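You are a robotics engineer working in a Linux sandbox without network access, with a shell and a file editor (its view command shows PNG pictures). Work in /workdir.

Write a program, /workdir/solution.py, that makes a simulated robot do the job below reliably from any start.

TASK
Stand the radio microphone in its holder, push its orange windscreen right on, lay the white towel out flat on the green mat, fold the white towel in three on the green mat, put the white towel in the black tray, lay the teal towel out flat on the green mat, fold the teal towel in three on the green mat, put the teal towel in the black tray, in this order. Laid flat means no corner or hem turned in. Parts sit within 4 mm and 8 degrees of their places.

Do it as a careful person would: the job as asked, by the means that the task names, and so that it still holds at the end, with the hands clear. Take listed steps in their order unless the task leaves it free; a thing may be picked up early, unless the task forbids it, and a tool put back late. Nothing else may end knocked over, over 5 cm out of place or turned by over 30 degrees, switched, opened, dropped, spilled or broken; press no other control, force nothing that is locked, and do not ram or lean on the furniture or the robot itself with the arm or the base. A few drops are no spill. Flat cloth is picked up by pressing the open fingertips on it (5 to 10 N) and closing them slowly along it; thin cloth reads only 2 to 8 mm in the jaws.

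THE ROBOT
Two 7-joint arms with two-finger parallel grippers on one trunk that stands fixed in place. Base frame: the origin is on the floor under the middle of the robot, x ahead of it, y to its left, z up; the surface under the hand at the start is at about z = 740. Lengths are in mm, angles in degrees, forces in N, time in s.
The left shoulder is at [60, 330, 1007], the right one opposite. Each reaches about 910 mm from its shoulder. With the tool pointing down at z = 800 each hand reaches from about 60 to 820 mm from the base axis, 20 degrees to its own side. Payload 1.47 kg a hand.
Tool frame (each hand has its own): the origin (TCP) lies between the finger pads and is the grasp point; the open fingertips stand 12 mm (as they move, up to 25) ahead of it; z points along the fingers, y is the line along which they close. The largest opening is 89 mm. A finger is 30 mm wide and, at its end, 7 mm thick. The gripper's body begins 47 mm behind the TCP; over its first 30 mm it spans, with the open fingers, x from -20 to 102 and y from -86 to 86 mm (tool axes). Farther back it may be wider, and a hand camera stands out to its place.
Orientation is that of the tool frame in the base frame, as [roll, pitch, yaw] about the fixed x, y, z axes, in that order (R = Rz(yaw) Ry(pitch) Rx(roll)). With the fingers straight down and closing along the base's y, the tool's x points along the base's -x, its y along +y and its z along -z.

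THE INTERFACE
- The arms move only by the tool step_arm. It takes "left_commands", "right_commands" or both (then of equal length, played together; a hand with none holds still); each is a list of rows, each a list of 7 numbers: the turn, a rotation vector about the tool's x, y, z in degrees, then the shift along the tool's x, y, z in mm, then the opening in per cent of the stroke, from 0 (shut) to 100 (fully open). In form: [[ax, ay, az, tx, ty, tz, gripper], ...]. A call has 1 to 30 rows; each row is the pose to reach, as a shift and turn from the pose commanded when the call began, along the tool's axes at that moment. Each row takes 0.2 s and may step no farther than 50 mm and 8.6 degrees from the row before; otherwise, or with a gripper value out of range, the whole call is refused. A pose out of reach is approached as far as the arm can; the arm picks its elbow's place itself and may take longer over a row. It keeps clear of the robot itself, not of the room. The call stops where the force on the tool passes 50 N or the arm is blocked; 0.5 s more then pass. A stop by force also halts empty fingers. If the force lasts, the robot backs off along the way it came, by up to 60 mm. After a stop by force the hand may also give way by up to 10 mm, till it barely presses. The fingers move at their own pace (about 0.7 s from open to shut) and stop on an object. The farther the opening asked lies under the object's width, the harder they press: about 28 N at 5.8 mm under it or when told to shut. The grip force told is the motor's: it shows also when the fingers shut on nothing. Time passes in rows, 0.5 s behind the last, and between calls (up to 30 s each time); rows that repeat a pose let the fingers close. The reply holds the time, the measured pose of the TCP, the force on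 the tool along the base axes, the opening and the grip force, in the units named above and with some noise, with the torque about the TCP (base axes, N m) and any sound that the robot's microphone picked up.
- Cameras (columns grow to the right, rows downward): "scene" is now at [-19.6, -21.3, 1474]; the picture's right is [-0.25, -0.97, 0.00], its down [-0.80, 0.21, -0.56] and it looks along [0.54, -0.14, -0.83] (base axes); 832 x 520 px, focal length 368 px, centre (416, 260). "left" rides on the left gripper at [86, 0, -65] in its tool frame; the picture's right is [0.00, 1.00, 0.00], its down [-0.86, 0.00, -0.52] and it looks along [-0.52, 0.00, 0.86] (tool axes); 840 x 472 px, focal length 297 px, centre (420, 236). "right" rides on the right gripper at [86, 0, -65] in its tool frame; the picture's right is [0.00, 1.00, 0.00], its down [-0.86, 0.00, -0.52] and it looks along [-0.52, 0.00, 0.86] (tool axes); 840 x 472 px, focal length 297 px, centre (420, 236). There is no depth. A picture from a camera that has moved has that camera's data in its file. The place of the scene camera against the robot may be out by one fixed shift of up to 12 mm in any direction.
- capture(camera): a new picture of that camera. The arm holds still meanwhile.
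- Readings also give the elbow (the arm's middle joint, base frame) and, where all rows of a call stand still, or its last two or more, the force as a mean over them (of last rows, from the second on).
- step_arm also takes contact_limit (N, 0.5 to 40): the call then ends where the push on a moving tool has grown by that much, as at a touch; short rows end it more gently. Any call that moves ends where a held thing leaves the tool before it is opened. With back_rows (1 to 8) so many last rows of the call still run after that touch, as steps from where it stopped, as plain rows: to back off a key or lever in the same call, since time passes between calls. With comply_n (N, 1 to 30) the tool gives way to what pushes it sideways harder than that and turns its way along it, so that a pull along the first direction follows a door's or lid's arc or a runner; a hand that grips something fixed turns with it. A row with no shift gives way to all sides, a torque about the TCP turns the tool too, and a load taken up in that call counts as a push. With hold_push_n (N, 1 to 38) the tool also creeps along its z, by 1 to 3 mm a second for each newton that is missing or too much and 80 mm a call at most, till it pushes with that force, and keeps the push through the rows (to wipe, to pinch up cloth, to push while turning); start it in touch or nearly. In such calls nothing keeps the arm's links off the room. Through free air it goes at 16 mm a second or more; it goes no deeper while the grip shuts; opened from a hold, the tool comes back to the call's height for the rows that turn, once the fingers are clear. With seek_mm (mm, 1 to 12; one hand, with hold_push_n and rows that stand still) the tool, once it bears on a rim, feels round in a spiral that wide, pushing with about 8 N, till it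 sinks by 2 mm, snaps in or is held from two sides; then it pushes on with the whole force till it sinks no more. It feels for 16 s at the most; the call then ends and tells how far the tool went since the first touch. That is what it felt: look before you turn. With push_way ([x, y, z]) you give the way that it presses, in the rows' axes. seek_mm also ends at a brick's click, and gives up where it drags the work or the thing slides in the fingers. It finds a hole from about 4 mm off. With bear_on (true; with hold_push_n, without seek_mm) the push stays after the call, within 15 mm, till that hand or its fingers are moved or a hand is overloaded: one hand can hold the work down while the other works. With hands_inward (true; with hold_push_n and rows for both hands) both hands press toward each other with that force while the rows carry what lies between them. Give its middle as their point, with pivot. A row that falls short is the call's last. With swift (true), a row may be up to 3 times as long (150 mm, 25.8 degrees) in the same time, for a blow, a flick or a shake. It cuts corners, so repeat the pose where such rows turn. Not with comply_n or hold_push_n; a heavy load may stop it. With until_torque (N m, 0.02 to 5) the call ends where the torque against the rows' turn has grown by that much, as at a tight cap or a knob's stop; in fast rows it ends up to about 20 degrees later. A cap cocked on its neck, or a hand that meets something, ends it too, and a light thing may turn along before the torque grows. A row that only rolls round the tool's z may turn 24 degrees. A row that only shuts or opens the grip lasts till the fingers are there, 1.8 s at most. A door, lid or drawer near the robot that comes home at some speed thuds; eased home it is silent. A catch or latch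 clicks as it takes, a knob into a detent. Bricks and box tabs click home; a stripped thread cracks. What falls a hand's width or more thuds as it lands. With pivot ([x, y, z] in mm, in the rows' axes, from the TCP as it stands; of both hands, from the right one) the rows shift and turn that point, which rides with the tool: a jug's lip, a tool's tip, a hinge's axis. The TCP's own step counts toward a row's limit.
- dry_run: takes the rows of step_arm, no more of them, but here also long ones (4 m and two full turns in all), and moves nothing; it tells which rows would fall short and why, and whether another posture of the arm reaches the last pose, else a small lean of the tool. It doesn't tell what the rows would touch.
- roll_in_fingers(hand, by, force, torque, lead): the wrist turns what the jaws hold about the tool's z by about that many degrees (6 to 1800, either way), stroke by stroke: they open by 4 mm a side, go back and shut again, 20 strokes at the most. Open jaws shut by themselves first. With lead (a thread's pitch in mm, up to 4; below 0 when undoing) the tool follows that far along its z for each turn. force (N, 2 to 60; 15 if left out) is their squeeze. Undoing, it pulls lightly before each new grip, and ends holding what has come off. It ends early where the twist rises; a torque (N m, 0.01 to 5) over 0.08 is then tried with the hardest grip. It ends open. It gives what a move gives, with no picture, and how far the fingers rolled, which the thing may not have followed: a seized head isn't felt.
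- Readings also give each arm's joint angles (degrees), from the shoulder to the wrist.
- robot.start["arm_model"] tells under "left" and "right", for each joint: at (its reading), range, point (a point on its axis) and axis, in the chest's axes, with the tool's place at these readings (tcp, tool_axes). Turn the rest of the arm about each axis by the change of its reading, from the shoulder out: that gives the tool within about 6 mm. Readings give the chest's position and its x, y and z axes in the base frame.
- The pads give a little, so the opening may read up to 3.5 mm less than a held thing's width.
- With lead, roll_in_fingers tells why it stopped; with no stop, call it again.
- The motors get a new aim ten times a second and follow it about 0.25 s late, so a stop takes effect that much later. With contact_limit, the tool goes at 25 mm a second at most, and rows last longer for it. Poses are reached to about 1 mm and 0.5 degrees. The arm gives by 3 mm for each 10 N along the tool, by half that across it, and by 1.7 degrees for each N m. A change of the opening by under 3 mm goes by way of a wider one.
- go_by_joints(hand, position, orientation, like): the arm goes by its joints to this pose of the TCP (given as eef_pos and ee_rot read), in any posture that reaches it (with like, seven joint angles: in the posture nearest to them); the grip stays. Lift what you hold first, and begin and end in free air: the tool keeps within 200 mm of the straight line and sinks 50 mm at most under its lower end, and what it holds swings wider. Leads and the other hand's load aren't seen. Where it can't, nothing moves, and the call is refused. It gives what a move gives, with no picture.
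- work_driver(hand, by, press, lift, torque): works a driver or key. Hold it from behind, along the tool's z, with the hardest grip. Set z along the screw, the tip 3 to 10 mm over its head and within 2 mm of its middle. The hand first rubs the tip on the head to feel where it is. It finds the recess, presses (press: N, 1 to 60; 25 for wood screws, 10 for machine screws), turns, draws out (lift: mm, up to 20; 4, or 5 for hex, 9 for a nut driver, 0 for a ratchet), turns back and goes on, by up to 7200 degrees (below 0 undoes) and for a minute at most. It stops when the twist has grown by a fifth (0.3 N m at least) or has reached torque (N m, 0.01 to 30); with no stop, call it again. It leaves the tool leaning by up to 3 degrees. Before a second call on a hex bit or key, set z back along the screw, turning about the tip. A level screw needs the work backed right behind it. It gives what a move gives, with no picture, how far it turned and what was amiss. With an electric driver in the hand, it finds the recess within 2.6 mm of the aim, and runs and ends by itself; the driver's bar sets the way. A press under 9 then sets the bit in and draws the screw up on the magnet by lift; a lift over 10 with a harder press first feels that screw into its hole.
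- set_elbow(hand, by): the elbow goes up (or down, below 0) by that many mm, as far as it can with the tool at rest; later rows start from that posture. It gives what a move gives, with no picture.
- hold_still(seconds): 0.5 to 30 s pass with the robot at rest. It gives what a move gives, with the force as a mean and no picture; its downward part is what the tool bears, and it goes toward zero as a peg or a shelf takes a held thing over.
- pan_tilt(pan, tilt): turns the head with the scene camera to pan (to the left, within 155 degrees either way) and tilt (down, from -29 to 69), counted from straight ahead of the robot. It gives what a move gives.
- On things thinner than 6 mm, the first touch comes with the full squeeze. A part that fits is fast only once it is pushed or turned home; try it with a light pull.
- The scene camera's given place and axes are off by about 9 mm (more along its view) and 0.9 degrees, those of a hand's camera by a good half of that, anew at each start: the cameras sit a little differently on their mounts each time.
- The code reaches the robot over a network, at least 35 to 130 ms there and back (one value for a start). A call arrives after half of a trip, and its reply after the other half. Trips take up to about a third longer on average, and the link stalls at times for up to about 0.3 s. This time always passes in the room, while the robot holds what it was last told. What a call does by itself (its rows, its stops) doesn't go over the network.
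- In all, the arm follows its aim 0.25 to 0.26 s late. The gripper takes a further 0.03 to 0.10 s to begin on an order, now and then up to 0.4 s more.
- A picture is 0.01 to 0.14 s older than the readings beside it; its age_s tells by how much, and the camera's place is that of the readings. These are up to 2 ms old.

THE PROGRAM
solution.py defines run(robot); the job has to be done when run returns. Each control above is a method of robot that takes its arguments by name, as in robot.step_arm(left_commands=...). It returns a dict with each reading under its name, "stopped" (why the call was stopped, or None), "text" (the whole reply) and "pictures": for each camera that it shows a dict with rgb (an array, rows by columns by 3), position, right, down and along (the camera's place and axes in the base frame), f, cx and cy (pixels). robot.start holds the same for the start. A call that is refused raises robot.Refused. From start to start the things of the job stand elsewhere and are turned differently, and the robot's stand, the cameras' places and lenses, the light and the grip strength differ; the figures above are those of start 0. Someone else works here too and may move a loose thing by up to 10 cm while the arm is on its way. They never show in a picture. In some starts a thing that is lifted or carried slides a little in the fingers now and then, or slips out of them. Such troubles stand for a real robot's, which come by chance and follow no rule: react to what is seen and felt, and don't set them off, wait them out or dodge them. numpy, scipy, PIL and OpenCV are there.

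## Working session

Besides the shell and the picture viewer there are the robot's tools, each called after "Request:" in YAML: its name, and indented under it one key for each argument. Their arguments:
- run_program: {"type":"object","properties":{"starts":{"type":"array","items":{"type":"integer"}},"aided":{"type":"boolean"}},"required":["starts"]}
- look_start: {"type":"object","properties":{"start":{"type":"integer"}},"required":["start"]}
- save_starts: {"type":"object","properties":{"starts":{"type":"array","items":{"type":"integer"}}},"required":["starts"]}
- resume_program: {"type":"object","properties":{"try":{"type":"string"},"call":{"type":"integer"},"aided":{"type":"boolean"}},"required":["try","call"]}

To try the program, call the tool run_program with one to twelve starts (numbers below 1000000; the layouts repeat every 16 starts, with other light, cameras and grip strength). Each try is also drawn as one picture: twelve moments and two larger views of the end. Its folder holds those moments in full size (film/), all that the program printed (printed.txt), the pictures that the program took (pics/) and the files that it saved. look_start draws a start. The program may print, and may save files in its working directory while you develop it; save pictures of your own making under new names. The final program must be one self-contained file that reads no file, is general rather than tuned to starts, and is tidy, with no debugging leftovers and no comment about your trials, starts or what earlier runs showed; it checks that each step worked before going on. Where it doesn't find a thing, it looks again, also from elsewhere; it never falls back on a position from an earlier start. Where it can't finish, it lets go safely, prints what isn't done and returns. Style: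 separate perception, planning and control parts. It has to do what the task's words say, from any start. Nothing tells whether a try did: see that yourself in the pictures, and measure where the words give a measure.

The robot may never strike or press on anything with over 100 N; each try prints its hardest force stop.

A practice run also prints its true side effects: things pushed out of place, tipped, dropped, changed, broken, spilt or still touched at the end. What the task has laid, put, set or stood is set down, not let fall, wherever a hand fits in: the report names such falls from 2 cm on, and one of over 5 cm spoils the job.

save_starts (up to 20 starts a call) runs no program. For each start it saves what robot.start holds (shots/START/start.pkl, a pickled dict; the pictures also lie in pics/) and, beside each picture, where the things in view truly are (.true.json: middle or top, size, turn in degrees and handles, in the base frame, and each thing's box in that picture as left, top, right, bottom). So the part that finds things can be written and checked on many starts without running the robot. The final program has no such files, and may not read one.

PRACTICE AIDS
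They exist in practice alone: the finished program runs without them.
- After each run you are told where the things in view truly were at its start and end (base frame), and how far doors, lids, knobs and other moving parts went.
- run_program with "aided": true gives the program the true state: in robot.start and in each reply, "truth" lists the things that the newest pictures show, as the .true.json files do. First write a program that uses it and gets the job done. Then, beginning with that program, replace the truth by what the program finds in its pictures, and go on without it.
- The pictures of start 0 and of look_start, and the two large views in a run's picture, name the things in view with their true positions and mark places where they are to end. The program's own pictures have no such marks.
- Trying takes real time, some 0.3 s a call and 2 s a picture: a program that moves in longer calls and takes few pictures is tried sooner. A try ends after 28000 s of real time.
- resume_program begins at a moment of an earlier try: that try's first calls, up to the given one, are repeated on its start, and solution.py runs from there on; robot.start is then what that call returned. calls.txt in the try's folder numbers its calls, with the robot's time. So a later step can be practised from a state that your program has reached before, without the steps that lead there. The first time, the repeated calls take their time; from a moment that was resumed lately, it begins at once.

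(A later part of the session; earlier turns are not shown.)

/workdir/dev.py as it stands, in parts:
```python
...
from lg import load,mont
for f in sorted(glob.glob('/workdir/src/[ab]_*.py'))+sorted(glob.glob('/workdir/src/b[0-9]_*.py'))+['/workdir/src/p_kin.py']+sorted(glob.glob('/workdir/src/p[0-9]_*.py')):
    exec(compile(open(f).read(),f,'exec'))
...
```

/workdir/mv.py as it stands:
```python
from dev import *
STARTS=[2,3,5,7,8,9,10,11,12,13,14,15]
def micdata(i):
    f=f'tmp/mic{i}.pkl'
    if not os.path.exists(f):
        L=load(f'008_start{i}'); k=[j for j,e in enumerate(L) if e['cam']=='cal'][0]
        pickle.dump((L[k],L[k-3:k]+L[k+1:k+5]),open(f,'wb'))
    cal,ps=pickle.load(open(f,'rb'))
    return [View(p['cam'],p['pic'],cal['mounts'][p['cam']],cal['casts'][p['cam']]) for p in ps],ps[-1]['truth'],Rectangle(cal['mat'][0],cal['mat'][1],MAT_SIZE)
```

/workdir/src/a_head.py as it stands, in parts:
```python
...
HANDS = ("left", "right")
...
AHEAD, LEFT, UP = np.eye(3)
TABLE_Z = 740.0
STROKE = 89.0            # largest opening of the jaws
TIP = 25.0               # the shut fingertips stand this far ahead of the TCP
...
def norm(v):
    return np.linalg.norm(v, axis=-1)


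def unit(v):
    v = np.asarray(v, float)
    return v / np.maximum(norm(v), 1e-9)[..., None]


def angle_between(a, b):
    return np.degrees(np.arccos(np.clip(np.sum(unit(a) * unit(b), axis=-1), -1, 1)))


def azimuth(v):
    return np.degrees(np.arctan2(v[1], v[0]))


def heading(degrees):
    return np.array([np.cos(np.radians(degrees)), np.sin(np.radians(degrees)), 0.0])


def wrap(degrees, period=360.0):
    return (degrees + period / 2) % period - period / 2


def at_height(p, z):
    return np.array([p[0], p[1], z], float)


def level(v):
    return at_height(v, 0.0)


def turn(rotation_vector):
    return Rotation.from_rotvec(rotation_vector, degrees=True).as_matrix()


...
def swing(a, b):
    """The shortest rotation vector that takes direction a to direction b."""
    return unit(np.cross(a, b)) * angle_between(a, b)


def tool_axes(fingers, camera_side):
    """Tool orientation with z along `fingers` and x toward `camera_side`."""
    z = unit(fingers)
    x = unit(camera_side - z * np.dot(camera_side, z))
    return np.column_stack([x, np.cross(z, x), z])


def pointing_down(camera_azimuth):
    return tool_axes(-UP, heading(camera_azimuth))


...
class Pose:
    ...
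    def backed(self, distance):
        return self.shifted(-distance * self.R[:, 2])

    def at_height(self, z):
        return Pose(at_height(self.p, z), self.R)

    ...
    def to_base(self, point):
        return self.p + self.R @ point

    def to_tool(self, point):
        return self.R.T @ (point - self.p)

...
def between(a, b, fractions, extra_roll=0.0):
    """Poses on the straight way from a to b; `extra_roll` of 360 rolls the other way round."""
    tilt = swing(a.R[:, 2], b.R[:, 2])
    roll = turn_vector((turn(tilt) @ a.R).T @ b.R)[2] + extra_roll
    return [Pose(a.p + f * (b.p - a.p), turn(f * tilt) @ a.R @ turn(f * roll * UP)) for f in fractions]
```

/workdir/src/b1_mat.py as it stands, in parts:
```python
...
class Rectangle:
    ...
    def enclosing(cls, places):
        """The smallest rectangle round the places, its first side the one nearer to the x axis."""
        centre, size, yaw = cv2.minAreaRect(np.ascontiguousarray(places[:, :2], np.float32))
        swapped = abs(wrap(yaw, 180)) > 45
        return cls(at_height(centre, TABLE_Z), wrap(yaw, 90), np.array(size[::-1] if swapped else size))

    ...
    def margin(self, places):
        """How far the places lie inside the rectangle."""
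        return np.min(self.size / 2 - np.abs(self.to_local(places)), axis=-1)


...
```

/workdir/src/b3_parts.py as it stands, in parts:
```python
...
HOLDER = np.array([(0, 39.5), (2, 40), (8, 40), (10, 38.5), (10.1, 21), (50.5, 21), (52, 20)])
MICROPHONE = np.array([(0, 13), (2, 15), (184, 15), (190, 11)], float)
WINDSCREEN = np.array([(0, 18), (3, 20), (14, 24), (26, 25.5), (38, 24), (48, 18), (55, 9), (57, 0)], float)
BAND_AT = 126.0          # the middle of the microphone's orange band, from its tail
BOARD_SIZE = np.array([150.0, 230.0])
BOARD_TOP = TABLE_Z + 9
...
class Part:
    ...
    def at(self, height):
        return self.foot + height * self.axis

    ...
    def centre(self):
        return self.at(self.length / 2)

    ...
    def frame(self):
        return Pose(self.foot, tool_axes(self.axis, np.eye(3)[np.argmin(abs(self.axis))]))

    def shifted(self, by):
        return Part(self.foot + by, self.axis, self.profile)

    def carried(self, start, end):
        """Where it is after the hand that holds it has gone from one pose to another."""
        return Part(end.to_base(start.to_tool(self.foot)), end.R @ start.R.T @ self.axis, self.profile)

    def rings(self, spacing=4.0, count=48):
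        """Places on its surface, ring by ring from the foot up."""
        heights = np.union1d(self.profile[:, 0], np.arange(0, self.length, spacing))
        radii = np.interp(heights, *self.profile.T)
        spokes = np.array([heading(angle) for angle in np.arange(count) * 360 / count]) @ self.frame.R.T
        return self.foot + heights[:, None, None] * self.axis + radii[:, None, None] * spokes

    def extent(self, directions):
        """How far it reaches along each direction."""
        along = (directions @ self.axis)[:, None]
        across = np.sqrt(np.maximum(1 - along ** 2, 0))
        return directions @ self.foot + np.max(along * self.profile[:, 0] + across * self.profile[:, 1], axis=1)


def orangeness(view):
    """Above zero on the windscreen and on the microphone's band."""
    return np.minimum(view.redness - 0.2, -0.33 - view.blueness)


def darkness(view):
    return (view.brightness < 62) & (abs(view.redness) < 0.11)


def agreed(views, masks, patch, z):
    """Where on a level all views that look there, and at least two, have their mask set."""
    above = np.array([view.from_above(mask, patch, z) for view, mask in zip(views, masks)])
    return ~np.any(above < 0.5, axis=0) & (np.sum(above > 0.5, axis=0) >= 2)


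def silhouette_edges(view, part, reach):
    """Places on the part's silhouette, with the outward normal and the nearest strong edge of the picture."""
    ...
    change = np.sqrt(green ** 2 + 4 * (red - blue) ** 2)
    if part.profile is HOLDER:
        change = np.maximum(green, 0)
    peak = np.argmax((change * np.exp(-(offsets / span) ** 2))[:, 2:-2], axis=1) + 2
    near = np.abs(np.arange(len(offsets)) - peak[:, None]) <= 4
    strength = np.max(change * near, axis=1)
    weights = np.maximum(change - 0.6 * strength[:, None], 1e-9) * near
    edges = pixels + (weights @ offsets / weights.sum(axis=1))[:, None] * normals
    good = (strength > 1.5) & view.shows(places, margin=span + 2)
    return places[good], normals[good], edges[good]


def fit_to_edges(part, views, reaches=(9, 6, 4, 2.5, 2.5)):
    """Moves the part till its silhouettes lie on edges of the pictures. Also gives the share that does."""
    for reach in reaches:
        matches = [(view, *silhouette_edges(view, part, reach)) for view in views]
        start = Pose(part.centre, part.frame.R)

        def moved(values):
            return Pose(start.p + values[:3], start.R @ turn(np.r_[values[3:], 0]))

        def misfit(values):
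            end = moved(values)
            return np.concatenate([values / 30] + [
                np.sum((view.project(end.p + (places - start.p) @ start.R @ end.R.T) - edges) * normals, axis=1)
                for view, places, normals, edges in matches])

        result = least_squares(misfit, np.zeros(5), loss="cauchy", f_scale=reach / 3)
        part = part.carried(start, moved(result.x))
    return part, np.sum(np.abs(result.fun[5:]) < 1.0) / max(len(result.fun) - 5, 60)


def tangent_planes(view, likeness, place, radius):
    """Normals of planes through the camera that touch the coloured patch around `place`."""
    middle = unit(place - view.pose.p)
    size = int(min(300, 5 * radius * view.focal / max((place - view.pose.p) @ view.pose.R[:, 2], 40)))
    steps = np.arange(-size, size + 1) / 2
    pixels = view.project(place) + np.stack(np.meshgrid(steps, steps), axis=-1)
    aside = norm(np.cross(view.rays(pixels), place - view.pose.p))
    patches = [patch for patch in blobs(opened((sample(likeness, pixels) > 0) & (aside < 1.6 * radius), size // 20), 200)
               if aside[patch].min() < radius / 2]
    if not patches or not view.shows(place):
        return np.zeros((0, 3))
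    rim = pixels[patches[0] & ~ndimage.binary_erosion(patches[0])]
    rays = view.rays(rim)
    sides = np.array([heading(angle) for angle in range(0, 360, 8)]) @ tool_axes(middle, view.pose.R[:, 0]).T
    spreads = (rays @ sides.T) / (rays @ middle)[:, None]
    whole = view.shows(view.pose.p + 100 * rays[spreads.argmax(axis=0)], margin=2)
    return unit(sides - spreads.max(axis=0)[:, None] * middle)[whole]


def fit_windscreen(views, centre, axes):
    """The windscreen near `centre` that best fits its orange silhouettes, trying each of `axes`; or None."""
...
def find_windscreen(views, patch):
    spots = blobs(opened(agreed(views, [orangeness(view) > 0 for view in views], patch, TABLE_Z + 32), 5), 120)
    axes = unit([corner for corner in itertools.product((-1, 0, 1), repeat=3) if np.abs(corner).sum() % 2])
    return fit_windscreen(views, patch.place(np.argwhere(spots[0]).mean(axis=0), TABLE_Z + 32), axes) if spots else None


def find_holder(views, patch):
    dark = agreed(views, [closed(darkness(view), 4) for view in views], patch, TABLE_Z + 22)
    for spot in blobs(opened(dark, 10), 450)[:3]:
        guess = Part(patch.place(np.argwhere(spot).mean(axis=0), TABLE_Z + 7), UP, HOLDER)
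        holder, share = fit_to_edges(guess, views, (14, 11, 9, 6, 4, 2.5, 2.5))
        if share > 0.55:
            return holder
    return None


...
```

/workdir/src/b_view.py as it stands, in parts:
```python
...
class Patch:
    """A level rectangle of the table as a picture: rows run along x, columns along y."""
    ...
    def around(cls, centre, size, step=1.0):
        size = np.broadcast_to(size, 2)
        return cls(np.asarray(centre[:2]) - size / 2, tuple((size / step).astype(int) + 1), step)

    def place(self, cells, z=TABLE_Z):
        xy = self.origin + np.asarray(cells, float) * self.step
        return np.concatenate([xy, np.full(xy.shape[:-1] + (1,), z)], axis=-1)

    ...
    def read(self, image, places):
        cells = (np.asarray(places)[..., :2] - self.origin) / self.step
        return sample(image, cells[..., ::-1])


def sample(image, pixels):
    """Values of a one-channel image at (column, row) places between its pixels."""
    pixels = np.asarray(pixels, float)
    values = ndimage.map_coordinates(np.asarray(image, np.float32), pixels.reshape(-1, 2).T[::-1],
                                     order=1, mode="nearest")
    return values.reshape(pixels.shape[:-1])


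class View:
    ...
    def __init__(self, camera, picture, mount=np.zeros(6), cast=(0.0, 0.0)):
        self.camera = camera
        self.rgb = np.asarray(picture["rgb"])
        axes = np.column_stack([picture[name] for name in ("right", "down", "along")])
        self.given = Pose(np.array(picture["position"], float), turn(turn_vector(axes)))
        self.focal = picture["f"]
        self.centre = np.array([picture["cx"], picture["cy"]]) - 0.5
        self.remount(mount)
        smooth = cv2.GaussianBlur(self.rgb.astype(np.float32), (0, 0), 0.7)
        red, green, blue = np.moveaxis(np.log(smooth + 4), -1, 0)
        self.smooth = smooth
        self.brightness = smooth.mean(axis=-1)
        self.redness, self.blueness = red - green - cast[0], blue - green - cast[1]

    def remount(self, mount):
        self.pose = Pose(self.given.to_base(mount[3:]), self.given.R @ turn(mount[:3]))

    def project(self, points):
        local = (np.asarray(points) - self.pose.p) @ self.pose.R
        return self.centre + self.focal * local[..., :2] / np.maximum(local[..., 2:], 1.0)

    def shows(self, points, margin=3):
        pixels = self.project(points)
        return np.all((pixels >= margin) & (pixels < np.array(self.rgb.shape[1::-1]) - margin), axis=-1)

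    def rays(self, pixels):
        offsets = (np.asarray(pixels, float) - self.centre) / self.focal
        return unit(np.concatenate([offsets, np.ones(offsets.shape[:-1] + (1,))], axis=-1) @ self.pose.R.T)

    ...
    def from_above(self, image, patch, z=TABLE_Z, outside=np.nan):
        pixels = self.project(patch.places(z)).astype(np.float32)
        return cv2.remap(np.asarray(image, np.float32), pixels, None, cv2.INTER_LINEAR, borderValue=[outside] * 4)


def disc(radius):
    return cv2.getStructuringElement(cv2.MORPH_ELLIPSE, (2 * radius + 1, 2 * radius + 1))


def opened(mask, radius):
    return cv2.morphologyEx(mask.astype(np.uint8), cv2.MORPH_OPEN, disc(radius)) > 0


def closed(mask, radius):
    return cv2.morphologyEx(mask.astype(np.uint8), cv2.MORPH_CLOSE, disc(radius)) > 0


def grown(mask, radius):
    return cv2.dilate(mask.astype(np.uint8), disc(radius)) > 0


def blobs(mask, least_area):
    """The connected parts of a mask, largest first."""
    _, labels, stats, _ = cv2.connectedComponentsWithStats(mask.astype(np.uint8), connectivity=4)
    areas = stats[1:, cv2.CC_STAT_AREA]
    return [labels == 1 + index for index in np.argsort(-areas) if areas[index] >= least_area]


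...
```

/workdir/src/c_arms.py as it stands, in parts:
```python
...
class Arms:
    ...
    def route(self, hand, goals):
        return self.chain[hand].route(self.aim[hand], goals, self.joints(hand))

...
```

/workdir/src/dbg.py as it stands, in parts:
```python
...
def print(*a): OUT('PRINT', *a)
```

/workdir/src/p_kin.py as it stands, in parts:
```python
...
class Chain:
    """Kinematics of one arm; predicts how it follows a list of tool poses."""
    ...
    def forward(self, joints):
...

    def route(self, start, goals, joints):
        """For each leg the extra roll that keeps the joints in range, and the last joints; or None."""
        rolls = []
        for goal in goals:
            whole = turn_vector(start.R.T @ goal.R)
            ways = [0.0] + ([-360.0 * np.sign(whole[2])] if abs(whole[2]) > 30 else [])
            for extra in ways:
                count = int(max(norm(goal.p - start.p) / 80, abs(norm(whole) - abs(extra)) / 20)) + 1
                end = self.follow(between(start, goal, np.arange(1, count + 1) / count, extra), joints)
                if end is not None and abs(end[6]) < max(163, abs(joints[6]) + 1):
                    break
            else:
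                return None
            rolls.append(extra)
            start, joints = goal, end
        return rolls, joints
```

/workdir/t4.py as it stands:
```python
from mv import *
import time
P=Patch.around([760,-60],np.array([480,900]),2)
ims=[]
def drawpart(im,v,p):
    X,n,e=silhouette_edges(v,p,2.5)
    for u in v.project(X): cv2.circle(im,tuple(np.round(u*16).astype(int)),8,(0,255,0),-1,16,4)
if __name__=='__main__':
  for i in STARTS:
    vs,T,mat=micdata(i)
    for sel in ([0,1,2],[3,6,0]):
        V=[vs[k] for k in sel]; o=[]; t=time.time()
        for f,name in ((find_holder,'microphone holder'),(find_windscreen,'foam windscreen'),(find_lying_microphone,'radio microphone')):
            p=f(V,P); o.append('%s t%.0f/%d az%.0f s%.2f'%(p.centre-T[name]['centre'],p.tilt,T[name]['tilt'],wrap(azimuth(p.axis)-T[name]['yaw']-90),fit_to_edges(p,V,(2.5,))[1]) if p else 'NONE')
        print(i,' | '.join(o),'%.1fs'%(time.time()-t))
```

```bash
cd /workdir && python3 - <<'E'
s=open('src/b3_parts.py').read()
s=s.replace("WINDSCREEN = np.array([(0, 18), (3, 20), (14, 24), (26, 25.5), (38, 24), (48, 18), (55, 9), (57, 0)], float)",
"WINDSCREEN = np.array([(0, 17.2), (1.5, 19.8), (5, 21.6), (13, 23.7), (24, 25.2), (33, 25.2), (44, 22.7),\n                       (51, 17.8), (55, 11.3), (57, 3)])")
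s=s.replace("BAND_AT = 126.0","BAND_AT = 106.0")
old=s[s.index("def find_holder"):]
new='''def best_fit(guesses, views, least_share):
    """The first of the guesses that can be fitted well, or None."""
    for guess in guesses:
        part, share = fit_to_edges(guess, views, (14, 11, 9, 6, 4, 2.5, 2.5))
        if share > least_share:
            return part
    return None


def find_holder(views, patch):
    dark = agreed(views, [closed(darkness(view), 4) for view in views], patch, TABLE_Z + 20)
    base = disc(int(38 / patch.step)).astype(np.float32)
    filled = cv2.filter2D(dark.astype(np.float32), -1, base / base.sum())
    peaks = np.argwhere((filled > 0.35) & (filled == ndimage.maximum_filter(filled, len(base))))
    peaks = sorted(peaks, key=lambda cell: -filled[tuple(cell)])[:4]
    return best_fit([Part(patch.place(cell, TABLE_Z + 7), UP, HOLDER) for cell in peaks], views, 0.65)


def find_lying_microphone(views, patch):
    """The microphone by its orange band, with the dark head on one side and the light body on the other."""
    z = BOARD_TOP + 13
    ways = np.array([heading(angle) for angle in range(0, 360, 3)])
    body, head = (np.linspace(*ends, 10)[:, None, None] * ways for ends in ((-90, 30), (55, 78)))
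    guesses = []
    for spot in blobs(agreed(views, [grown(orangeness(view) > 0, 6) for view in views], patch, z + 14), 15):
        band = patch.place(np.argwhere(spot).mean(axis=0), z)
        scores = np.zeros(len(ways))
        for view in views:
            light, dark = (np.log(sample(view.brightness, view.project(band + places + 6 * UP)) + 5).mean(axis=0)
                           for places in (body, head))
            tint = sample(np.hypot(view.redness, view.blueness), view.project(band + body + 6 * UP))
            scores += np.minimum(light - dark, 0.7) - 6 * np.minimum(tint, 0.15).mean(axis=0)
        scores = ndimage.gaussian_filter1d(scores, 1.5, mode="wrap")
        guesses += [(scores[index], Part(band - BAND_AT * ways[index], ways[index], MICROPHONE))
                    for index in np.flatnonzero(scores == ndimage.maximum_filter1d(scores, 15, mode="wrap"))]
    return best_fit([guess for _, guess in sorted(guesses, key=lambda guess: -guess[0])[:3]], views, 0.6)


def find_board(views, patch):
    """The blue board that the microphone lay on."""
    blue = [(abs(view.redness + 0.15) < 0.07) & (view.blueness > 0.02) for view in views]
    votes = sum(view.from_above(mask, patch, BOARD_TOP, outside=0) > 0.5 for view, mask in zip(views, blue))
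    parts = blobs(closed(opened(votes >= 2, 2), 12), 12000 / patch.step ** 2)
    if not parts:
        return None
    found = Rectangle.enclosing(patch.place(np.argwhere(parts[0])))
    return Rectangle(found.centre, found.yaw, BOARD_SIZE[::1 if found.size[0] < found.size[1] else -1])


'''
s=s.replace(old,new)
open('src/b3_parts.py','w').write(s)
s=open('t4.py').read()
s=s.replace("        print(i,","        b=find_board(V,P); o.append('%s %.1f'%((b.centre-T['vocal board']['centre'])[:2],wrap(b.yaw-T['vocal board']['yaw'],90)) if b else 'NONE')\n        print(i,")
open('t4.py','w').write(s)
E
python3 t4.py | sed -E 's/ az-?[0-9]+//; s/ az-?[0-9]+//'
```

```text
2 [0.4 0.1 0.1] t1/0 s0.97 | [-0.1  0.4  0. ] t92/90 s1.00 | [-0.4  0.6 -0.1] t90/90 az0 s0.74 | [0. 0.] 0.0 0.8s
2 [ 0.2 -1.2  0.3] t0/0 s0.99 | [ 0.4 -1.  -0.8] t88/90 s0.94 | [-0.  -0.6 -0.3] t90/90 az0 s0.86 | [ 0. -1.] 0.0 0.8s
3 [ 1.6 -0.5  0.1] t11/11 s0.93 | [ 0.9 -0.1  1. ] t6/0 s1.00 | [ 0.7  0.3 -0.2] t90/90 az0 s0.77 | [2. 0.] 0.0 0.8s
3 [ 0.4 -0.7  0.6] t11/11 s0.93 | [ 0.5 -0.   0.6] t1/0 s0.92 | [-0.1 -0.3  0.4] t90/90 az0 s0.84 | [ 1. -2.] 0.0 0.8s
5 [ 1.  -0.4 -0.3] t0/0 s1.00 | [ 0.8  0.2 -0. ] t14/17 s0.99 | [ 0.3  0.6 -0.7] t90/90 az-0 s0.80 | [0.5 0. ] -0.9 0.7s
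5 [ 0.1 -0.8  0.4] t0/0 s0.99 | [ 0.  -0.4  0.1] t16/17 s0.83 | [-0.2  0.1 -0. ] t90/90 az-0 s0.82 | [-0.1 -0.3] -0.8 0.8s
7 [-0.5 -1.  -0.7] t1/0 s0.91 | [ 0.5  0.1 -1.2] t164/165 s1.00 | [-1.   0.5 -0.4] t90/90 az-0 s0.75 | [ 0.7 -0.1] 0.2 0.7s
7 [-0.9 -0.8  0.1] t0/0 s0.96 | [-0.7  0.3 -0.1] t163/165 s0.97 | [-1.   0.3 -0.3] t90/90 az-0 s0.82 | [-0.6 -1.4] 0.2 0.8s
8 [ 0.1  0.4 -0.4] t0/0 s0.95 | [-0.4  0.   0.3] t7/0 s1.00 | [-0.6  0.9 -0.6] t90/90 az0 s0.73 | [ 0.3 -1.2] -0.3 0.7s
8 [ 0.3 -0.   0.1] t0/0 s0.96 | [ 0.4 -0.4 -0.2] t1/0 s0.89 | [-0.3  0.5 -0.1] t90/90 az-0 s0.88 | [ 0.1 -0.7] 0.3 0.8s
9 [ 2.3  1.5 -0.5] t13/13 s0.91 | [1.1 2.  0.4] t5/0 s1.00 | [ 0.8  1.7 -0.7] t90/90 az1 s0.71 | [1.9 1.4] 1.2 1.0s
9 [ 0.4 -1.   1. ] t13/13 s0.82 | [ 0.3 -0.3  0.1] t3/0 s0.78 | [ 0.4  0.2 -0.9] t90/90 az0 s0.81 | [ 0.5 -1.8] 0.9 0.8s
10 [1.6 0.7 0.3] t11/11 s0.99 | [0.1 1.1 1. ] t4/0 s1.00 | [0.9 0.6 0. ] t90/90 az0 s0.82 | [2.1 0.8] 0.2 0.7s
10 [ 1.4 -0.2  0.6] t11/11 s0.89 | [0.9 0.2 0.1] t0/0 s0.89 | [ 1.4 -0.2 -0.1] t90/90 az0 s0.88 | [ 1.3 -1.7] 0.0 0.9s
11 [-0.8 -0.2 -0.6] t9/9 s0.98 | [-0.1 -0.3  0.2] t5/0 s1.00 | [-1.   0.6 -0.5] t90/90 az0 s0.81 | [-0.6 -0.4] 0.5 0.8s
11 [-0.2  0.  -0.2] t9/9 s0.95 | [ 0.5 -0.1  0.2] t2/0 s0.87 | [-0.5  0.5  0.2] t90/90 az0 s0.89 | [-0.2 -0.3] 0.1 0.8s
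12 [ 0.7  0.7 -0.4] t12/12 s0.95 | [-0.5 -0.2  0.9] t6/0 s0.98 | [-0.1  0.1 -0.3] t90/90 az0 s0.72 | [ 1.5 -0. ] -0.5 0.9s
12 [ 0.6 -0.3  0.4] t12/12 s0.91 | [ 0.5 -0.8  0.2] t2/0 s0.88 | [ 0.6 -0.1 -0.3] t90/90 az-0 s0.87 | [ 1.  -0.5] -0.4 0.9s
13 [-0.3 -0.1 -0. ] t10/10 s0.95 | [ 1.  -0.7  0.4] t94/90 s0.99 | [0.5 0.7 0.6] t90/90 az0 s0.72 | [ 1.6 -0.8] 0.4 0.8s
13 [-0.7  0.8 -0. ] t10/10 s0.90 | [-0.5  0.1  1.2] t87/90 s0.83 | [0.4 1.4 0.3] t90/90 az0 s0.81 | [ 1.2 -0.1] 0.1 1.0s
14 NONE | [-1.2  0.1  1.3] t6/0 s0.99 | [-0.3 -0.3  0.2] t90/90 s0.73 | [1.1 0.3] -0.2 1.1s
14 [ 1.3 -0.1  0.3] t0/0 s0.96 | [-1.   0.9  1.3] t5/0 s0.93 | [0.6 0.6 0.3] t90/90 az-0 s0.83 | [ 0.9 -0.2] -0.4 0.8s
15 [-0.7 -0.8  0.2] t0/0 s1.00 | [ 0.2 -0.5 -0.6] t14/14 s1.00 | [-0.  -0.4 -0.2] t90/90 az-0 s0.81 | [ 0.4 -0.9] -0.6 0.7s
15 [-0.9  0.2  0. ] t0/0 s1.00 | [-0.7  0.6 -0. ] t14/14 s0.87 | [-0.4  0.5  0. ] t90/90 az0 s0.83 | [-0.2  0.1] 0.1 0.8s
```

```bash
cd /workdir && python3 - <<'E'
s=open('src/a_head.py').read()
s=s.replace('''def pointing_down(camera_azimuth):
    return tool_axes(-UP, heading(camera_azimuth))
''','''def pointing_down(camera_azimuth, lean=0.0):
    """Fingers down, then swung by `lean` toward the camera's side."""
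    return tool_axes(-UP, heading(camera_azimuth)) @ turn([0, lean, 0])


def hand_boxes(width):
    """The hand as boxes (low corner, high corner) in tool axes: four for the fingers, three for the body."""
    half, tip = width / 2, TIP - 13 * (width / STROKE) ** 3.5
    fingers = np.array([[(-15, half, -5), (15, half + 9, tip)], [(-16, half, -47), (16, half + 22, -5)]])
    body = [[(-20, -half - 42, -77), (20, half + 42, -47)], [(20, -30, -110), (110, 30, -47)],
            [(-40, -58, -190), (45, 58, -77)]]
    return np.vstack([fingers, np.sort(fingers * [1, -1, 1], axis=1), body])


def box_corners(boxes):
    return np.array([list(itertools.product(*box.T)) for box in boxes])
''')
s=s.replace("return self.p + self.R @ point","return self.p + point @ self.R.T").replace("return self.R.T @ (point - self.p)","return (point - self.p) @ self.R")
open('src/a_head.py','w').write(s)

s=open('src/b_view.py').read()
s=s.replace('''        self.redness, self.blueness = red - green - cast[0], blue - green - cast[1]
''','''        self.redness, self.blueness = red - green - cast[0], blue - green - cast[1]
        self.blind = np.zeros(self.brightness.shape, np.uint8)

    def blank_out(self, corners):
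        """Marks what a convex piece of the robot covers."""
        if np.min(self.pose.to_tool(corners)[:, 2]) > 10:
            cv2.fillConvexPoly(self.blind, cv2.convexHull(np.round(self.project(corners)).astype(np.int32)), 1)
''')
open('src/b_view.py','w').write(s)

s=open('src/b3_parts.py').read()
s=s.replace("above = np.array([view.from_above(mask, patch, z) for view, mask in zip(views, masks)])","above = np.array([view.from_above(np.where(view.blind, np.nan, mask), patch, z)\n                      for view, mask in zip(views, masks)])")
s=s.replace('''    good = (strength > 1.5) & view.shows(places, margin=span + 2)
    return places[good], normals[good], edges[good]
''','''    edges[strength < 1.2] = np.nan
    visible = view.shows(places, margin=span + 2) & (sample(view.blind, probes[:, abs(offsets) < 4]).max(axis=1) == 0)
    return places[visible], normals[visible], edges[visible]
''')
old=s[s.index("def fit_to_edges"):s.index("def tangent_planes")]
s=s.replace(old,'''def fit_to_edges(part, views, reaches=(14, 11, 9, 6, 4, 2.5, 2.5), jaws=None):
    """Moves the part till its silhouettes lie on edges of the pictures. Also gives the share that does.

    `jaws` is the pose of a hand that holds the part midway between its fingers.
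    """
    for reach in reaches:
        matches = [(view, *silhouette_edges(view, part, reach)) for view in views]
        start = Pose(part.centre, part.frame.R)
        centred = np.array([part.centre] * 2 if part.profile is WINDSCREEN else [part.foot, part.top])

        def moved(values):
            return Pose(start.p + values[:3], start.R @ turn(np.r_[values[3:], 0]))

        def misfit(values):
            end = moved(values)
            errors = [values / 30, jaws.to_tool(end.to_base(start.to_tool(centred)))[:, 1] if jaws else np.zeros(2)]
            for view, places, normals, edges in matches:
                pixels = np.sum((view.project(end.to_base(start.to_tool(places))) - edges) * normals, axis=1)
                errors.append(np.nan_to_num(pixels, nan=9) * min(1, norm(start.p - view.pose.p) / view.focal))
            return np.concatenate(errors)

        result = least_squares(misfit, np.zeros(5), loss="cauchy", f_scale=reach / 3)
        part = part.carried(start, moved(result.x))
    return part, np.sum(np.abs(result.fun[7:]) < 1.0) / max(len(result.fun) - 7, 40)


''')
s=s.replace('''    whole = view.shows(view.pose.p + 100 * rays[spreads.argmax(axis=0)], margin=2)
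''','''    outermost = spreads.argmax(axis=0)
    whole = view.shows(view.pose.p + 100 * rays[outermost], 2) & (sample(grown(view.blind, 2), rim[outermost]) == 0)
''')
s=s.replace('''def best_fit(guesses, views, least_share):
    """The first of the guesses that can be fitted well, or None."""
    for guess in guesses:
        part, share = fit_to_edges(guess, views, (14, 11, 9, 6, 4, 2.5, 2.5))
        if share > least_share:
            return part
    return None
''','''def best_fit(guesses, views, least_share=0.5, jaws=None):
    """The best of the fits that start from these guesses, or None if none is good."""
    best = None
    for guess in guesses:
        part, share = fit_to_edges(guess, views, jaws=jaws)
        FIT(part, share)
        if share > least_share:
            best, least_share = part, share
        if share > 0.75:
            break
    return best


def with_neighbours(part):
    return [part] + [part.shifted(12 * heading(angle)) for angle in (180, 0, 90, 270)]
''')
s=s.replace("    return best_fit([Part(patch.place(cell, TABLE_Z + 7), UP, HOLDER) for cell in peaks], views, 0.65)","    return best_fit([guess for cell in peaks\n                     for guess in with_neighbours(Part(patch.place(cell, TABLE_Z + 7), UP, HOLDER))], views, 0.6)")
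s=s.replace("[:3]], views, 0.6)","[:3]], views)")
s=s.replace("    return fit_windscreen(views, patch.place(np.argwhere(spots[0]).mean(axis=0), TABLE_Z + 32), axes) if spots else None",
"""    guesses = (fit_windscreen(views, patch.place(np.argwhere(spot).mean(axis=0), TABLE_Z + 32), axes) for spot in spots)
    return best_fit(filter(None, guesses), views)""")
open('src/b3_parts.py','w').write(s)

s=open('src/p_kin.py').read()
s=s.replace('''    def route(self, start, goals, joints):
        """For each leg the extra roll that keeps the joints in range, and the last joints; or None."""''','''    def route(self, start, goals, joints, empty=False):
        """For each leg its extra roll, and the last joints; or None. Only an empty hand rolls the long way round."""''')
s=s.replace("if abs(whole[2]) > 30 else","if empty and abs(whole[2]) > 30 else")
s=s.replace("/ 80, abs(norm(whole) - abs(extra)) / 20)","/ 60, abs(norm(whole) - abs(extra)) / 12)")
open('src/p_kin.py','w').write(s)
s=open('src/c_arms.py').read()
s=s.replace("goals, self.joints(hand))","goals, self.joints(hand), empty=self.opening[hand] > 1)")
open('src/c_arms.py','w').write(s)
s=open('dev.py').read()
s+="\nFIT=lambda *a:None\n"
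open('dev.py','w').write(s)
E
cat > src/p2_parts.py <<'E'
# ----------------------------------------------------------------------------
# Planning: picking up and placing the microphone's parts
# ----------------------------------------------------------------------------

SOCKET_FLOOR = 10.0      # the microphone stands this far above the holder's foot
COVER_DEPTH = 45.0       # the windscreen goes this far over the microphone's head
HOVER = 22.0             # a part waits this far above its counterpart
STAND_OFF = 85.0         # the hand waits this far behind a grasp
READY_JOINTS = np.array([0.0, -18, 0, 116, 0, 72, 0])


@dataclass
class Transfer:
    """How one hand takes a part, carries it through `way` and lets it go at `release`."""
    hand: str
    width: float
    grasp: Pose
    way: list
    release: Pose


class Room:
    """What stands in the way of a hand that handles `part`."""

    FARTHEST = 950.0

    def __init__(self, part, others, board):
        self.part, self.board = part, board
        self.places = np.vstack([other.rings(8, 16).reshape(-1, 3) for other in others if other is not part])

    def ground(self, places):
        return np.where(self.board.margin(places) > -3, BOARD_TOP, TABLE_Z)

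    def has_space(self, pose, width, margin):
        boxes = hand_boxes(width)
        corners, local = pose.to_base(box_corners(boxes)), pose.to_tool(self.places)[:, None]
        return (np.min(corners[..., 2] - self.ground(corners)) > 1 and corners[..., 0].max() < self.FARTHEST
                and norm(local - np.clip(local, boxes[:, 0], boxes[:, 1])).min() > margin)

    def distance_to_rod(self, first, last):
        return norm(self.places - np.linspace(first, last, 12)[:, None]).min()

    def passage(self, chain, joints, poses, width, margin, held_at=None):
        """The joints after going through `poses`, or None if the arm cannot or something is in the way."""
        for start, goal in zip(poses, poses[1:]):
            for pose in between(start, goal, np.linspace(1, 0, int(norm(goal.p - start.p) / 30) + 1, endpoint=False)):
                if not self.has_space(pose, width, margin):
                    return None
                if held_at:
                    part = self.part.carried(held_at, pose)
                    radius = min(part.profile[:, 1].max(), part.length / 2)
                    if self.distance_to_rod(part.at(radius), part.at(part.length - radius)) < radius + margin:
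                        return None
            route = chain.route(start, [goal], joints)
            if route is None:
                return None
            joints = route[1]
            elbow, wrist = chain.forward(joints)[1][[3, 5]]
            if wrist[2] < TABLE_Z + 85 or abs(joints[4]) > 130 or self.distance_to_rod(elbow, wrist) < 75:
                return None
        return joints

    def first_feasible(self, chains, transfers):
        grasped = {}
        for transfer in transfers:
            chain, grasp, width = chains[transfer.hand], transfer.grasp, transfer.width
            if not self.has_space(transfer.release, width, 4):
                continue
            key = transfer.hand, width, grasp.p.tobytes(), grasp.R.tobytes()
            if key not in grasped:
                grasped[key] = self._reach(chain, grasp, width)
            joints = grasped[key]
            if joints is not None:
                joints = self.passage(chain, joints, [grasp, transfer.way[0]], width, 2)
            if joints is not None:
                joints = self.passage(chain, joints, transfer.way, width, 8, held_at=grasp)
            last = [transfer.way[-1], transfer.release, transfer.release.backed(STAND_OFF)]
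            if joints is not None and self.passage(chain, joints, last, width, 4) is not None:
                return transfer
        return None

    def _reach(self, chain, grasp, width):
        if norm(grasp.backed(250).p - chain.shoulder) > 730 or not self.has_space(grasp, width, 4):
            return None
        ready, near = chain.forward(READY_JOINTS)[0], grasp.backed(STAND_OFF)
        joints = self.passage(chain, READY_JOINTS, [ready, near], width, 15)
        return None if joints is None else self.passage(chain, joints, [near, grasp], width, 4)


def standing_in(holder):
    return Part(holder.at(SOCKET_FLOOR), holder.axis, MICROPHONE)


def seated_on(microphone):
    return Part(microphone.at(microphone.length - COVER_DEPTH), microphone.axis, WINDSCREEN)


def placing(grasp, part, goal, facing=None):
    """The hand's pose that brings the part to `goal`, turned about the part's axis to the azimuth `facing`."""
    pose = grasp.turned(swing(part.axis, goal.axis), part.foot).shifted(goal.foot - part.foot)
    if facing is None:
        return pose
    return pose.turned(wrap(facing - azimuth(np.cross(UP, pose.R[:, 1]))) * goal.axis, goal.foot)


def gripping(place, R, lowest):
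    """The pose that has `place` well between the pads, with the fingertips no lower than `lowest`."""
    overhang = 15 * abs(R[2, 0]) + 30 * abs(R[2, 1])
    return Pose(place, R).backed(max(10, TIP - (place[2] - lowest - overhang) / max(-R[2, 2], 0.1)))


def microphone_grasps(microphone, leans):
    down = unit(microphone.axis[2] * microphone.axis - UP)
    for roll, width, lean, along in itertools.product((0, 7, -7, 13, -13), (54, 44), leans, (88, 76, 138)):
        R = turn(roll * microphone.axis) @ tool_axes(down, microphone.axis) @ turn([0, -lean, 0])
        place = microphone.at(along)
        grasp = gripping(place, R, place[2] - 12.5)
        if norm(grasp.p - place) < 21:
            yield grasp, width


def standing_transfers(microphone, holder, shoulder):
    """Takes the lying microphone from above, camera toward its head, and tips it up."""
    outward = azimuth(holder.foot - shoulder)
    turning = Pose(at_height(shoulder + 540 * heading(outward), 925), pointing_down(outward, 10))
    for (grasp, width), aside in itertools.product(microphone_grasps(microphone, (20, 15, 5)), (0, 20, -20, 40)):
        release = placing(grasp, microphone, standing_in(holder), outward + aside)
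        hover = release.shifted((holder.length - SOCKET_FLOOR + HOVER) * holder.axis)
        yield Transfer("right", width, grasp, [grasp.shifted(65 * UP - 10 * AHEAD), turning, hover], release)


def windscreen_grasps(windscreen, shoulder):
    """Grasps across the windscreen's middle with the jaws level, as (pose, lean), the easiest first."""
    outward = azimuth(windscreen.centre - shoulder)
    ways = itertools.product(range(-160, 161, 10), range(-20, 61, 10))
    for aside, lean in sorted(ways, key=lambda way: abs(way[0]) + 1.5 * abs(way[1] - 42)):
        yield gripping(windscreen.centre, pointing_down(outward + aside, lean), windscreen.centre[2] - 22), lean


def covering_transfers(windscreen, microphone, shoulder):
    outward, goal = azimuth(microphone.top - shoulder), seated_on(microphone)
    for (grasp, lean), aside in itertools.product(windscreen_grasps(windscreen, shoulder), (0, 20, -20)):
        toward_camera, sideways, ahead = windscreen.axis @ grasp.R
        if abs(sideways) > (0.3 if windscreen.tilt < 30 else 0.1) or toward_camera < 0.3 or ahead > 0.05:
            continue
        release = placing(grasp, windscreen, goal, outward + aside)
        hover = release.shifted((COVER_DEPTH + HOVER) * microphone.axis)
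        spoke = level(grasp.p - shoulder)
        nearer = shoulder + unit(spoke) * min(norm(spoke), 660)
        rising = Pose(at_height(nearer, hover.p[2] + 10), pointing_down(azimuth(spoke), max(lean, 10)))
        yield Transfer("right", 76, grasp, [grasp.shifted(40 * UP), rising, hover], release)


def staging(hand, width, grasp, release):
    """A transfer to a place on the table, over the low things on it."""
    return Transfer(hand, width, grasp, [grasp.at_height(850), release.at_height(850)], release)


def windscreen_staging_transfers(windscreen, place, shoulders):
    """Brings the windscreen to `place`: upright if it can, else lying so that it is easily taken, else as it is."""
    handy = azimuth(place - shoulders["right"])
    for wanted, hand in itertools.product((0, 90, windscreen.tilt), reversed(HANDS)):
        outward = azimuth(place - shoulders[hand])
        for grasp, own_lean in windscreen_grasps(windscreen, shoulders[hand]):
            in_hand = windscreen.axis @ grasp.R
            error, lean = min((abs(angle_between(pointing_down(0, lean) @ in_hand, UP) - wanted)
                               + 0.02 * abs(lean - own_lean), lean) for lean in range(-20, 61, 5))
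            for aside in (0, 45, -45, 90, -90, 135, -135) if error < (6 if wanted == 0 else 12) else ():
                R = pointing_down(outward + aside, lean)
                if wanted == 90 and abs(wrap(azimuth(R @ in_hand) - handy)) > 110:
                    continue
                part = windscreen.carried(grasp, Pose(place, R))
                yield staging(hand, 76, grasp, Pose(place + (TABLE_Z + part.extent(-UP[None])[0]) * UP, R))


def microphone_staging_transfers(microphone, place):
    """Lays the microphone down at `place` with its head to the right or ahead."""
    for hand, flip, facing in itertools.product(reversed(HANDS), (0, 180), (-90, 0, 90)):
        for grasp, width in microphone_grasps(microphone, (0,)):
            grasp = grasp.turned(flip * grasp.R[:, 2], grasp.p)
            goal = Part(place + 15 * UP - 95 * heading(facing), heading(facing), MICROPHONE)
            turned = grasp.turned(wrap(facing - azimuth(microphone.axis)) * UP, grasp.p)
            yield staging(hand, width, grasp, placing(turned, microphone.carried(grasp, turned), goal))


def stands_firm(holder, board):
    return holder.tilt < 3 and not -38 < board.margin(holder.foot) < 18


def levelling_transfers(holder, room, shoulder):
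    """Sets the holder on the nearest level spot: well on the board, or clear of it."""
    spots = Patch.around(holder.foot, 92, step=2).places().reshape(-1, 3)
    inside, distances = room.board.margin(spots), norm(level(spots - holder.centre))
    free = norm((spots[:, None] - room.places)[..., :2]).min(axis=1)
    costs = distances + np.maximum(70 - free, 0) + np.where(inside > 0, 1.5 * np.maximum(32 - inside, 0), 0)
    usable = np.flatnonzero(((inside > 22) | (inside < -46)) & (free > 48) & (distances < 46))
    outward = azimuth(holder.foot - shoulder)
    for index, aside, lean in itertools.product(usable[np.argsort(costs[usable])][:30:10], (0, 20, -20, 40), (30, 45)):
        R = turn(swing(UP, holder.axis)) @ pointing_down(outward + aside, lean)
        grasp = Pose(holder.at(37), R).backed(10)
        release = placing(grasp, holder, Part(at_height(spots[index], room.ground(spots[index])), UP, HOLDER))
        lifted = grasp.at_height(BOARD_TOP + 66)
        yield Transfer("right", 66, grasp, [lifted, release.at_height(lifted.p[2])], release)


E
cat > t5.py <<'E'
from mv import *
import time
def layout(i):
    s,T=start(i); ch={h:Chain(s['arm_model'][h],s['chest position'],s['chest axes']) for h in HANDS}
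    if i in STARTS:
        vs,T,mat=micdata(i); V=vs[:3]; P=Patch.around([760,-60],np.array([480,900]),2)
        return ch,find_holder(V,P),find_lying_microphone(V,P),find_windscreen(V,P),find_board(V,P),mat.centre
    c=lambda n:np.array(T[n]['centre']); a=heading(T['radio microphone']['yaw']+90); m=Part(c('radio microphone')-95*a,a,MICROPHONE)
    return ch,Part(c('microphone holder')-26*UP,UP,HOLDER),m,Part(c('foam windscreen')-28.5*UP,UP,WINDSCREEN),Rectangle(at_height(m.centre+39*np.cross(UP,a),740),azimuth(a)+90,BOARD_SIZE),np.array(T['green mat']['top'])
def desc(t,ch):
    if not t: return 'NONE'
    f=lambda P:'%.0f/%.0f'%(azimuth(np.cross(UP,P.R[:,1])),np.degrees(np.arctan2(P.R[2,0],-P.R[2,2])))
    c=ch[t.hand]; q=c.route(c.forward(READY_JOINTS)[0],[t.grasp.backed(STAND_OFF),t.grasp]+t.way+[t.release],READY_JOINTS)[1]
    return '%s %s>%s q%s'%(t.hand[0],f(t.grasp),f(t.release),','.join('%.0f'%x for x in q))
if __name__=='__main__':
  for i in range(16):
    ch,h,m,w,b,mc=layout(i); S={k:c.shoulder for k,c in ch.items()}; o=[]; t0=time.time()
    if i==0: print(ch['right'].forward(READY_JOINTS)[0].p)
    if not stands_firm(h,b):
        r=Room(h,[m,w],b); t=r.first_feasible(ch,levelling_transfers(h,r,S['right'])); o.append('LEVEL %.0f '%b.margin(h.foot))
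        if t: h2=h.carried(t.grasp,t.release); o[-1]+='by %.0f to %.0f'%(norm(h2.centre-h.centre),b.margin(h2.foot)); h=h2
    for k in range(3):
        sm=standing_in(h); t=Room(w,[h,sm],b).first_feasible(ch,covering_transfers(w,sm,S['right']))
        if t: o.append('COVER '+desc(t,ch)); break
        t=Room(w,[h,m],b).first_feasible(ch,windscreen_staging_transfers(w,mc+[60,60,0],S)); o.append('STAGE '+desc(t,ch))
        if not t: break
        w=w.carried(t.grasp,t.release)
    o.append('MIC '+desc(Room(m,[h,w],b).first_feasible(ch,standing_transfers(m,h,S['right'])),ch))
    print(i,' | '.join(o),'%.1fs'%(time.time()-t0))
E
python3 t5.py
```

```text
[ 487.3 -329.7 1101.4]
0 COVER r 24/40>5/40 q3,27,1,104,-2,9,2 | MIC r -73/-20>5/70 q10,48,-7,113,-2,-51,6 0.1s
1 COVER r 29/40>15/40 q11,29,4,101,-7,11,5 | MIC r -87/-20>15/70 q30,51,-21,110,-5,-50,19 0.1s
2 STAGE r 22/40>32/40 q39,26,-8,148,-5,-35,6 | COVER r 52/-10>15/77 q54,56,-55,116,-10,-57,48 | MIC r -90/-20>15/70 q30,50,-20,115,-4,-53,17 0.8sTraceback (most recent call last):
  File "/workdir/t5.py", line 20, in <module>
    r=Room(h,[m,w],b); t=r.first_feasible(ch,levelling_transfers(h,r,S['right'])); o.append('LEVEL %.0f '%b.margin(h.foot))
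                         ~~~~~~~~~~~~~~~~^^^^^^^^^^^^^^^^^^^^^^^^^^^^^^^^^^^^^^^^
  File "/workdir/src/p2_parts.py", line 65, in first_feasible
    for transfer in transfers:
                    ^^^^^^^^^
  File "/workdir/src/p2_parts.py", line 193, in levelling_transfers
    inside, distances = room.board.margin(spots), norm(level(spots - holder.centre))
                                                       ~~~~~^^^^^^^^^^^^^^^^^^^^^^^
  File "/workdir/src/a_head.py", line 72, in level
    return at_height(v, 0.0)
  File "/workdir/src/a_head.py", line 68, in at_height
    return np.array([p[0], p[1], z], float)
           ~~~~~~~~^^^^^^^^^^^^^^^^^^^^^^^^
ValueError: setting an array element with a sequence. The requested array has an inhomogeneous shape after 1 dimensions. The detected shape was (3,) + inhomogeneous part.
```

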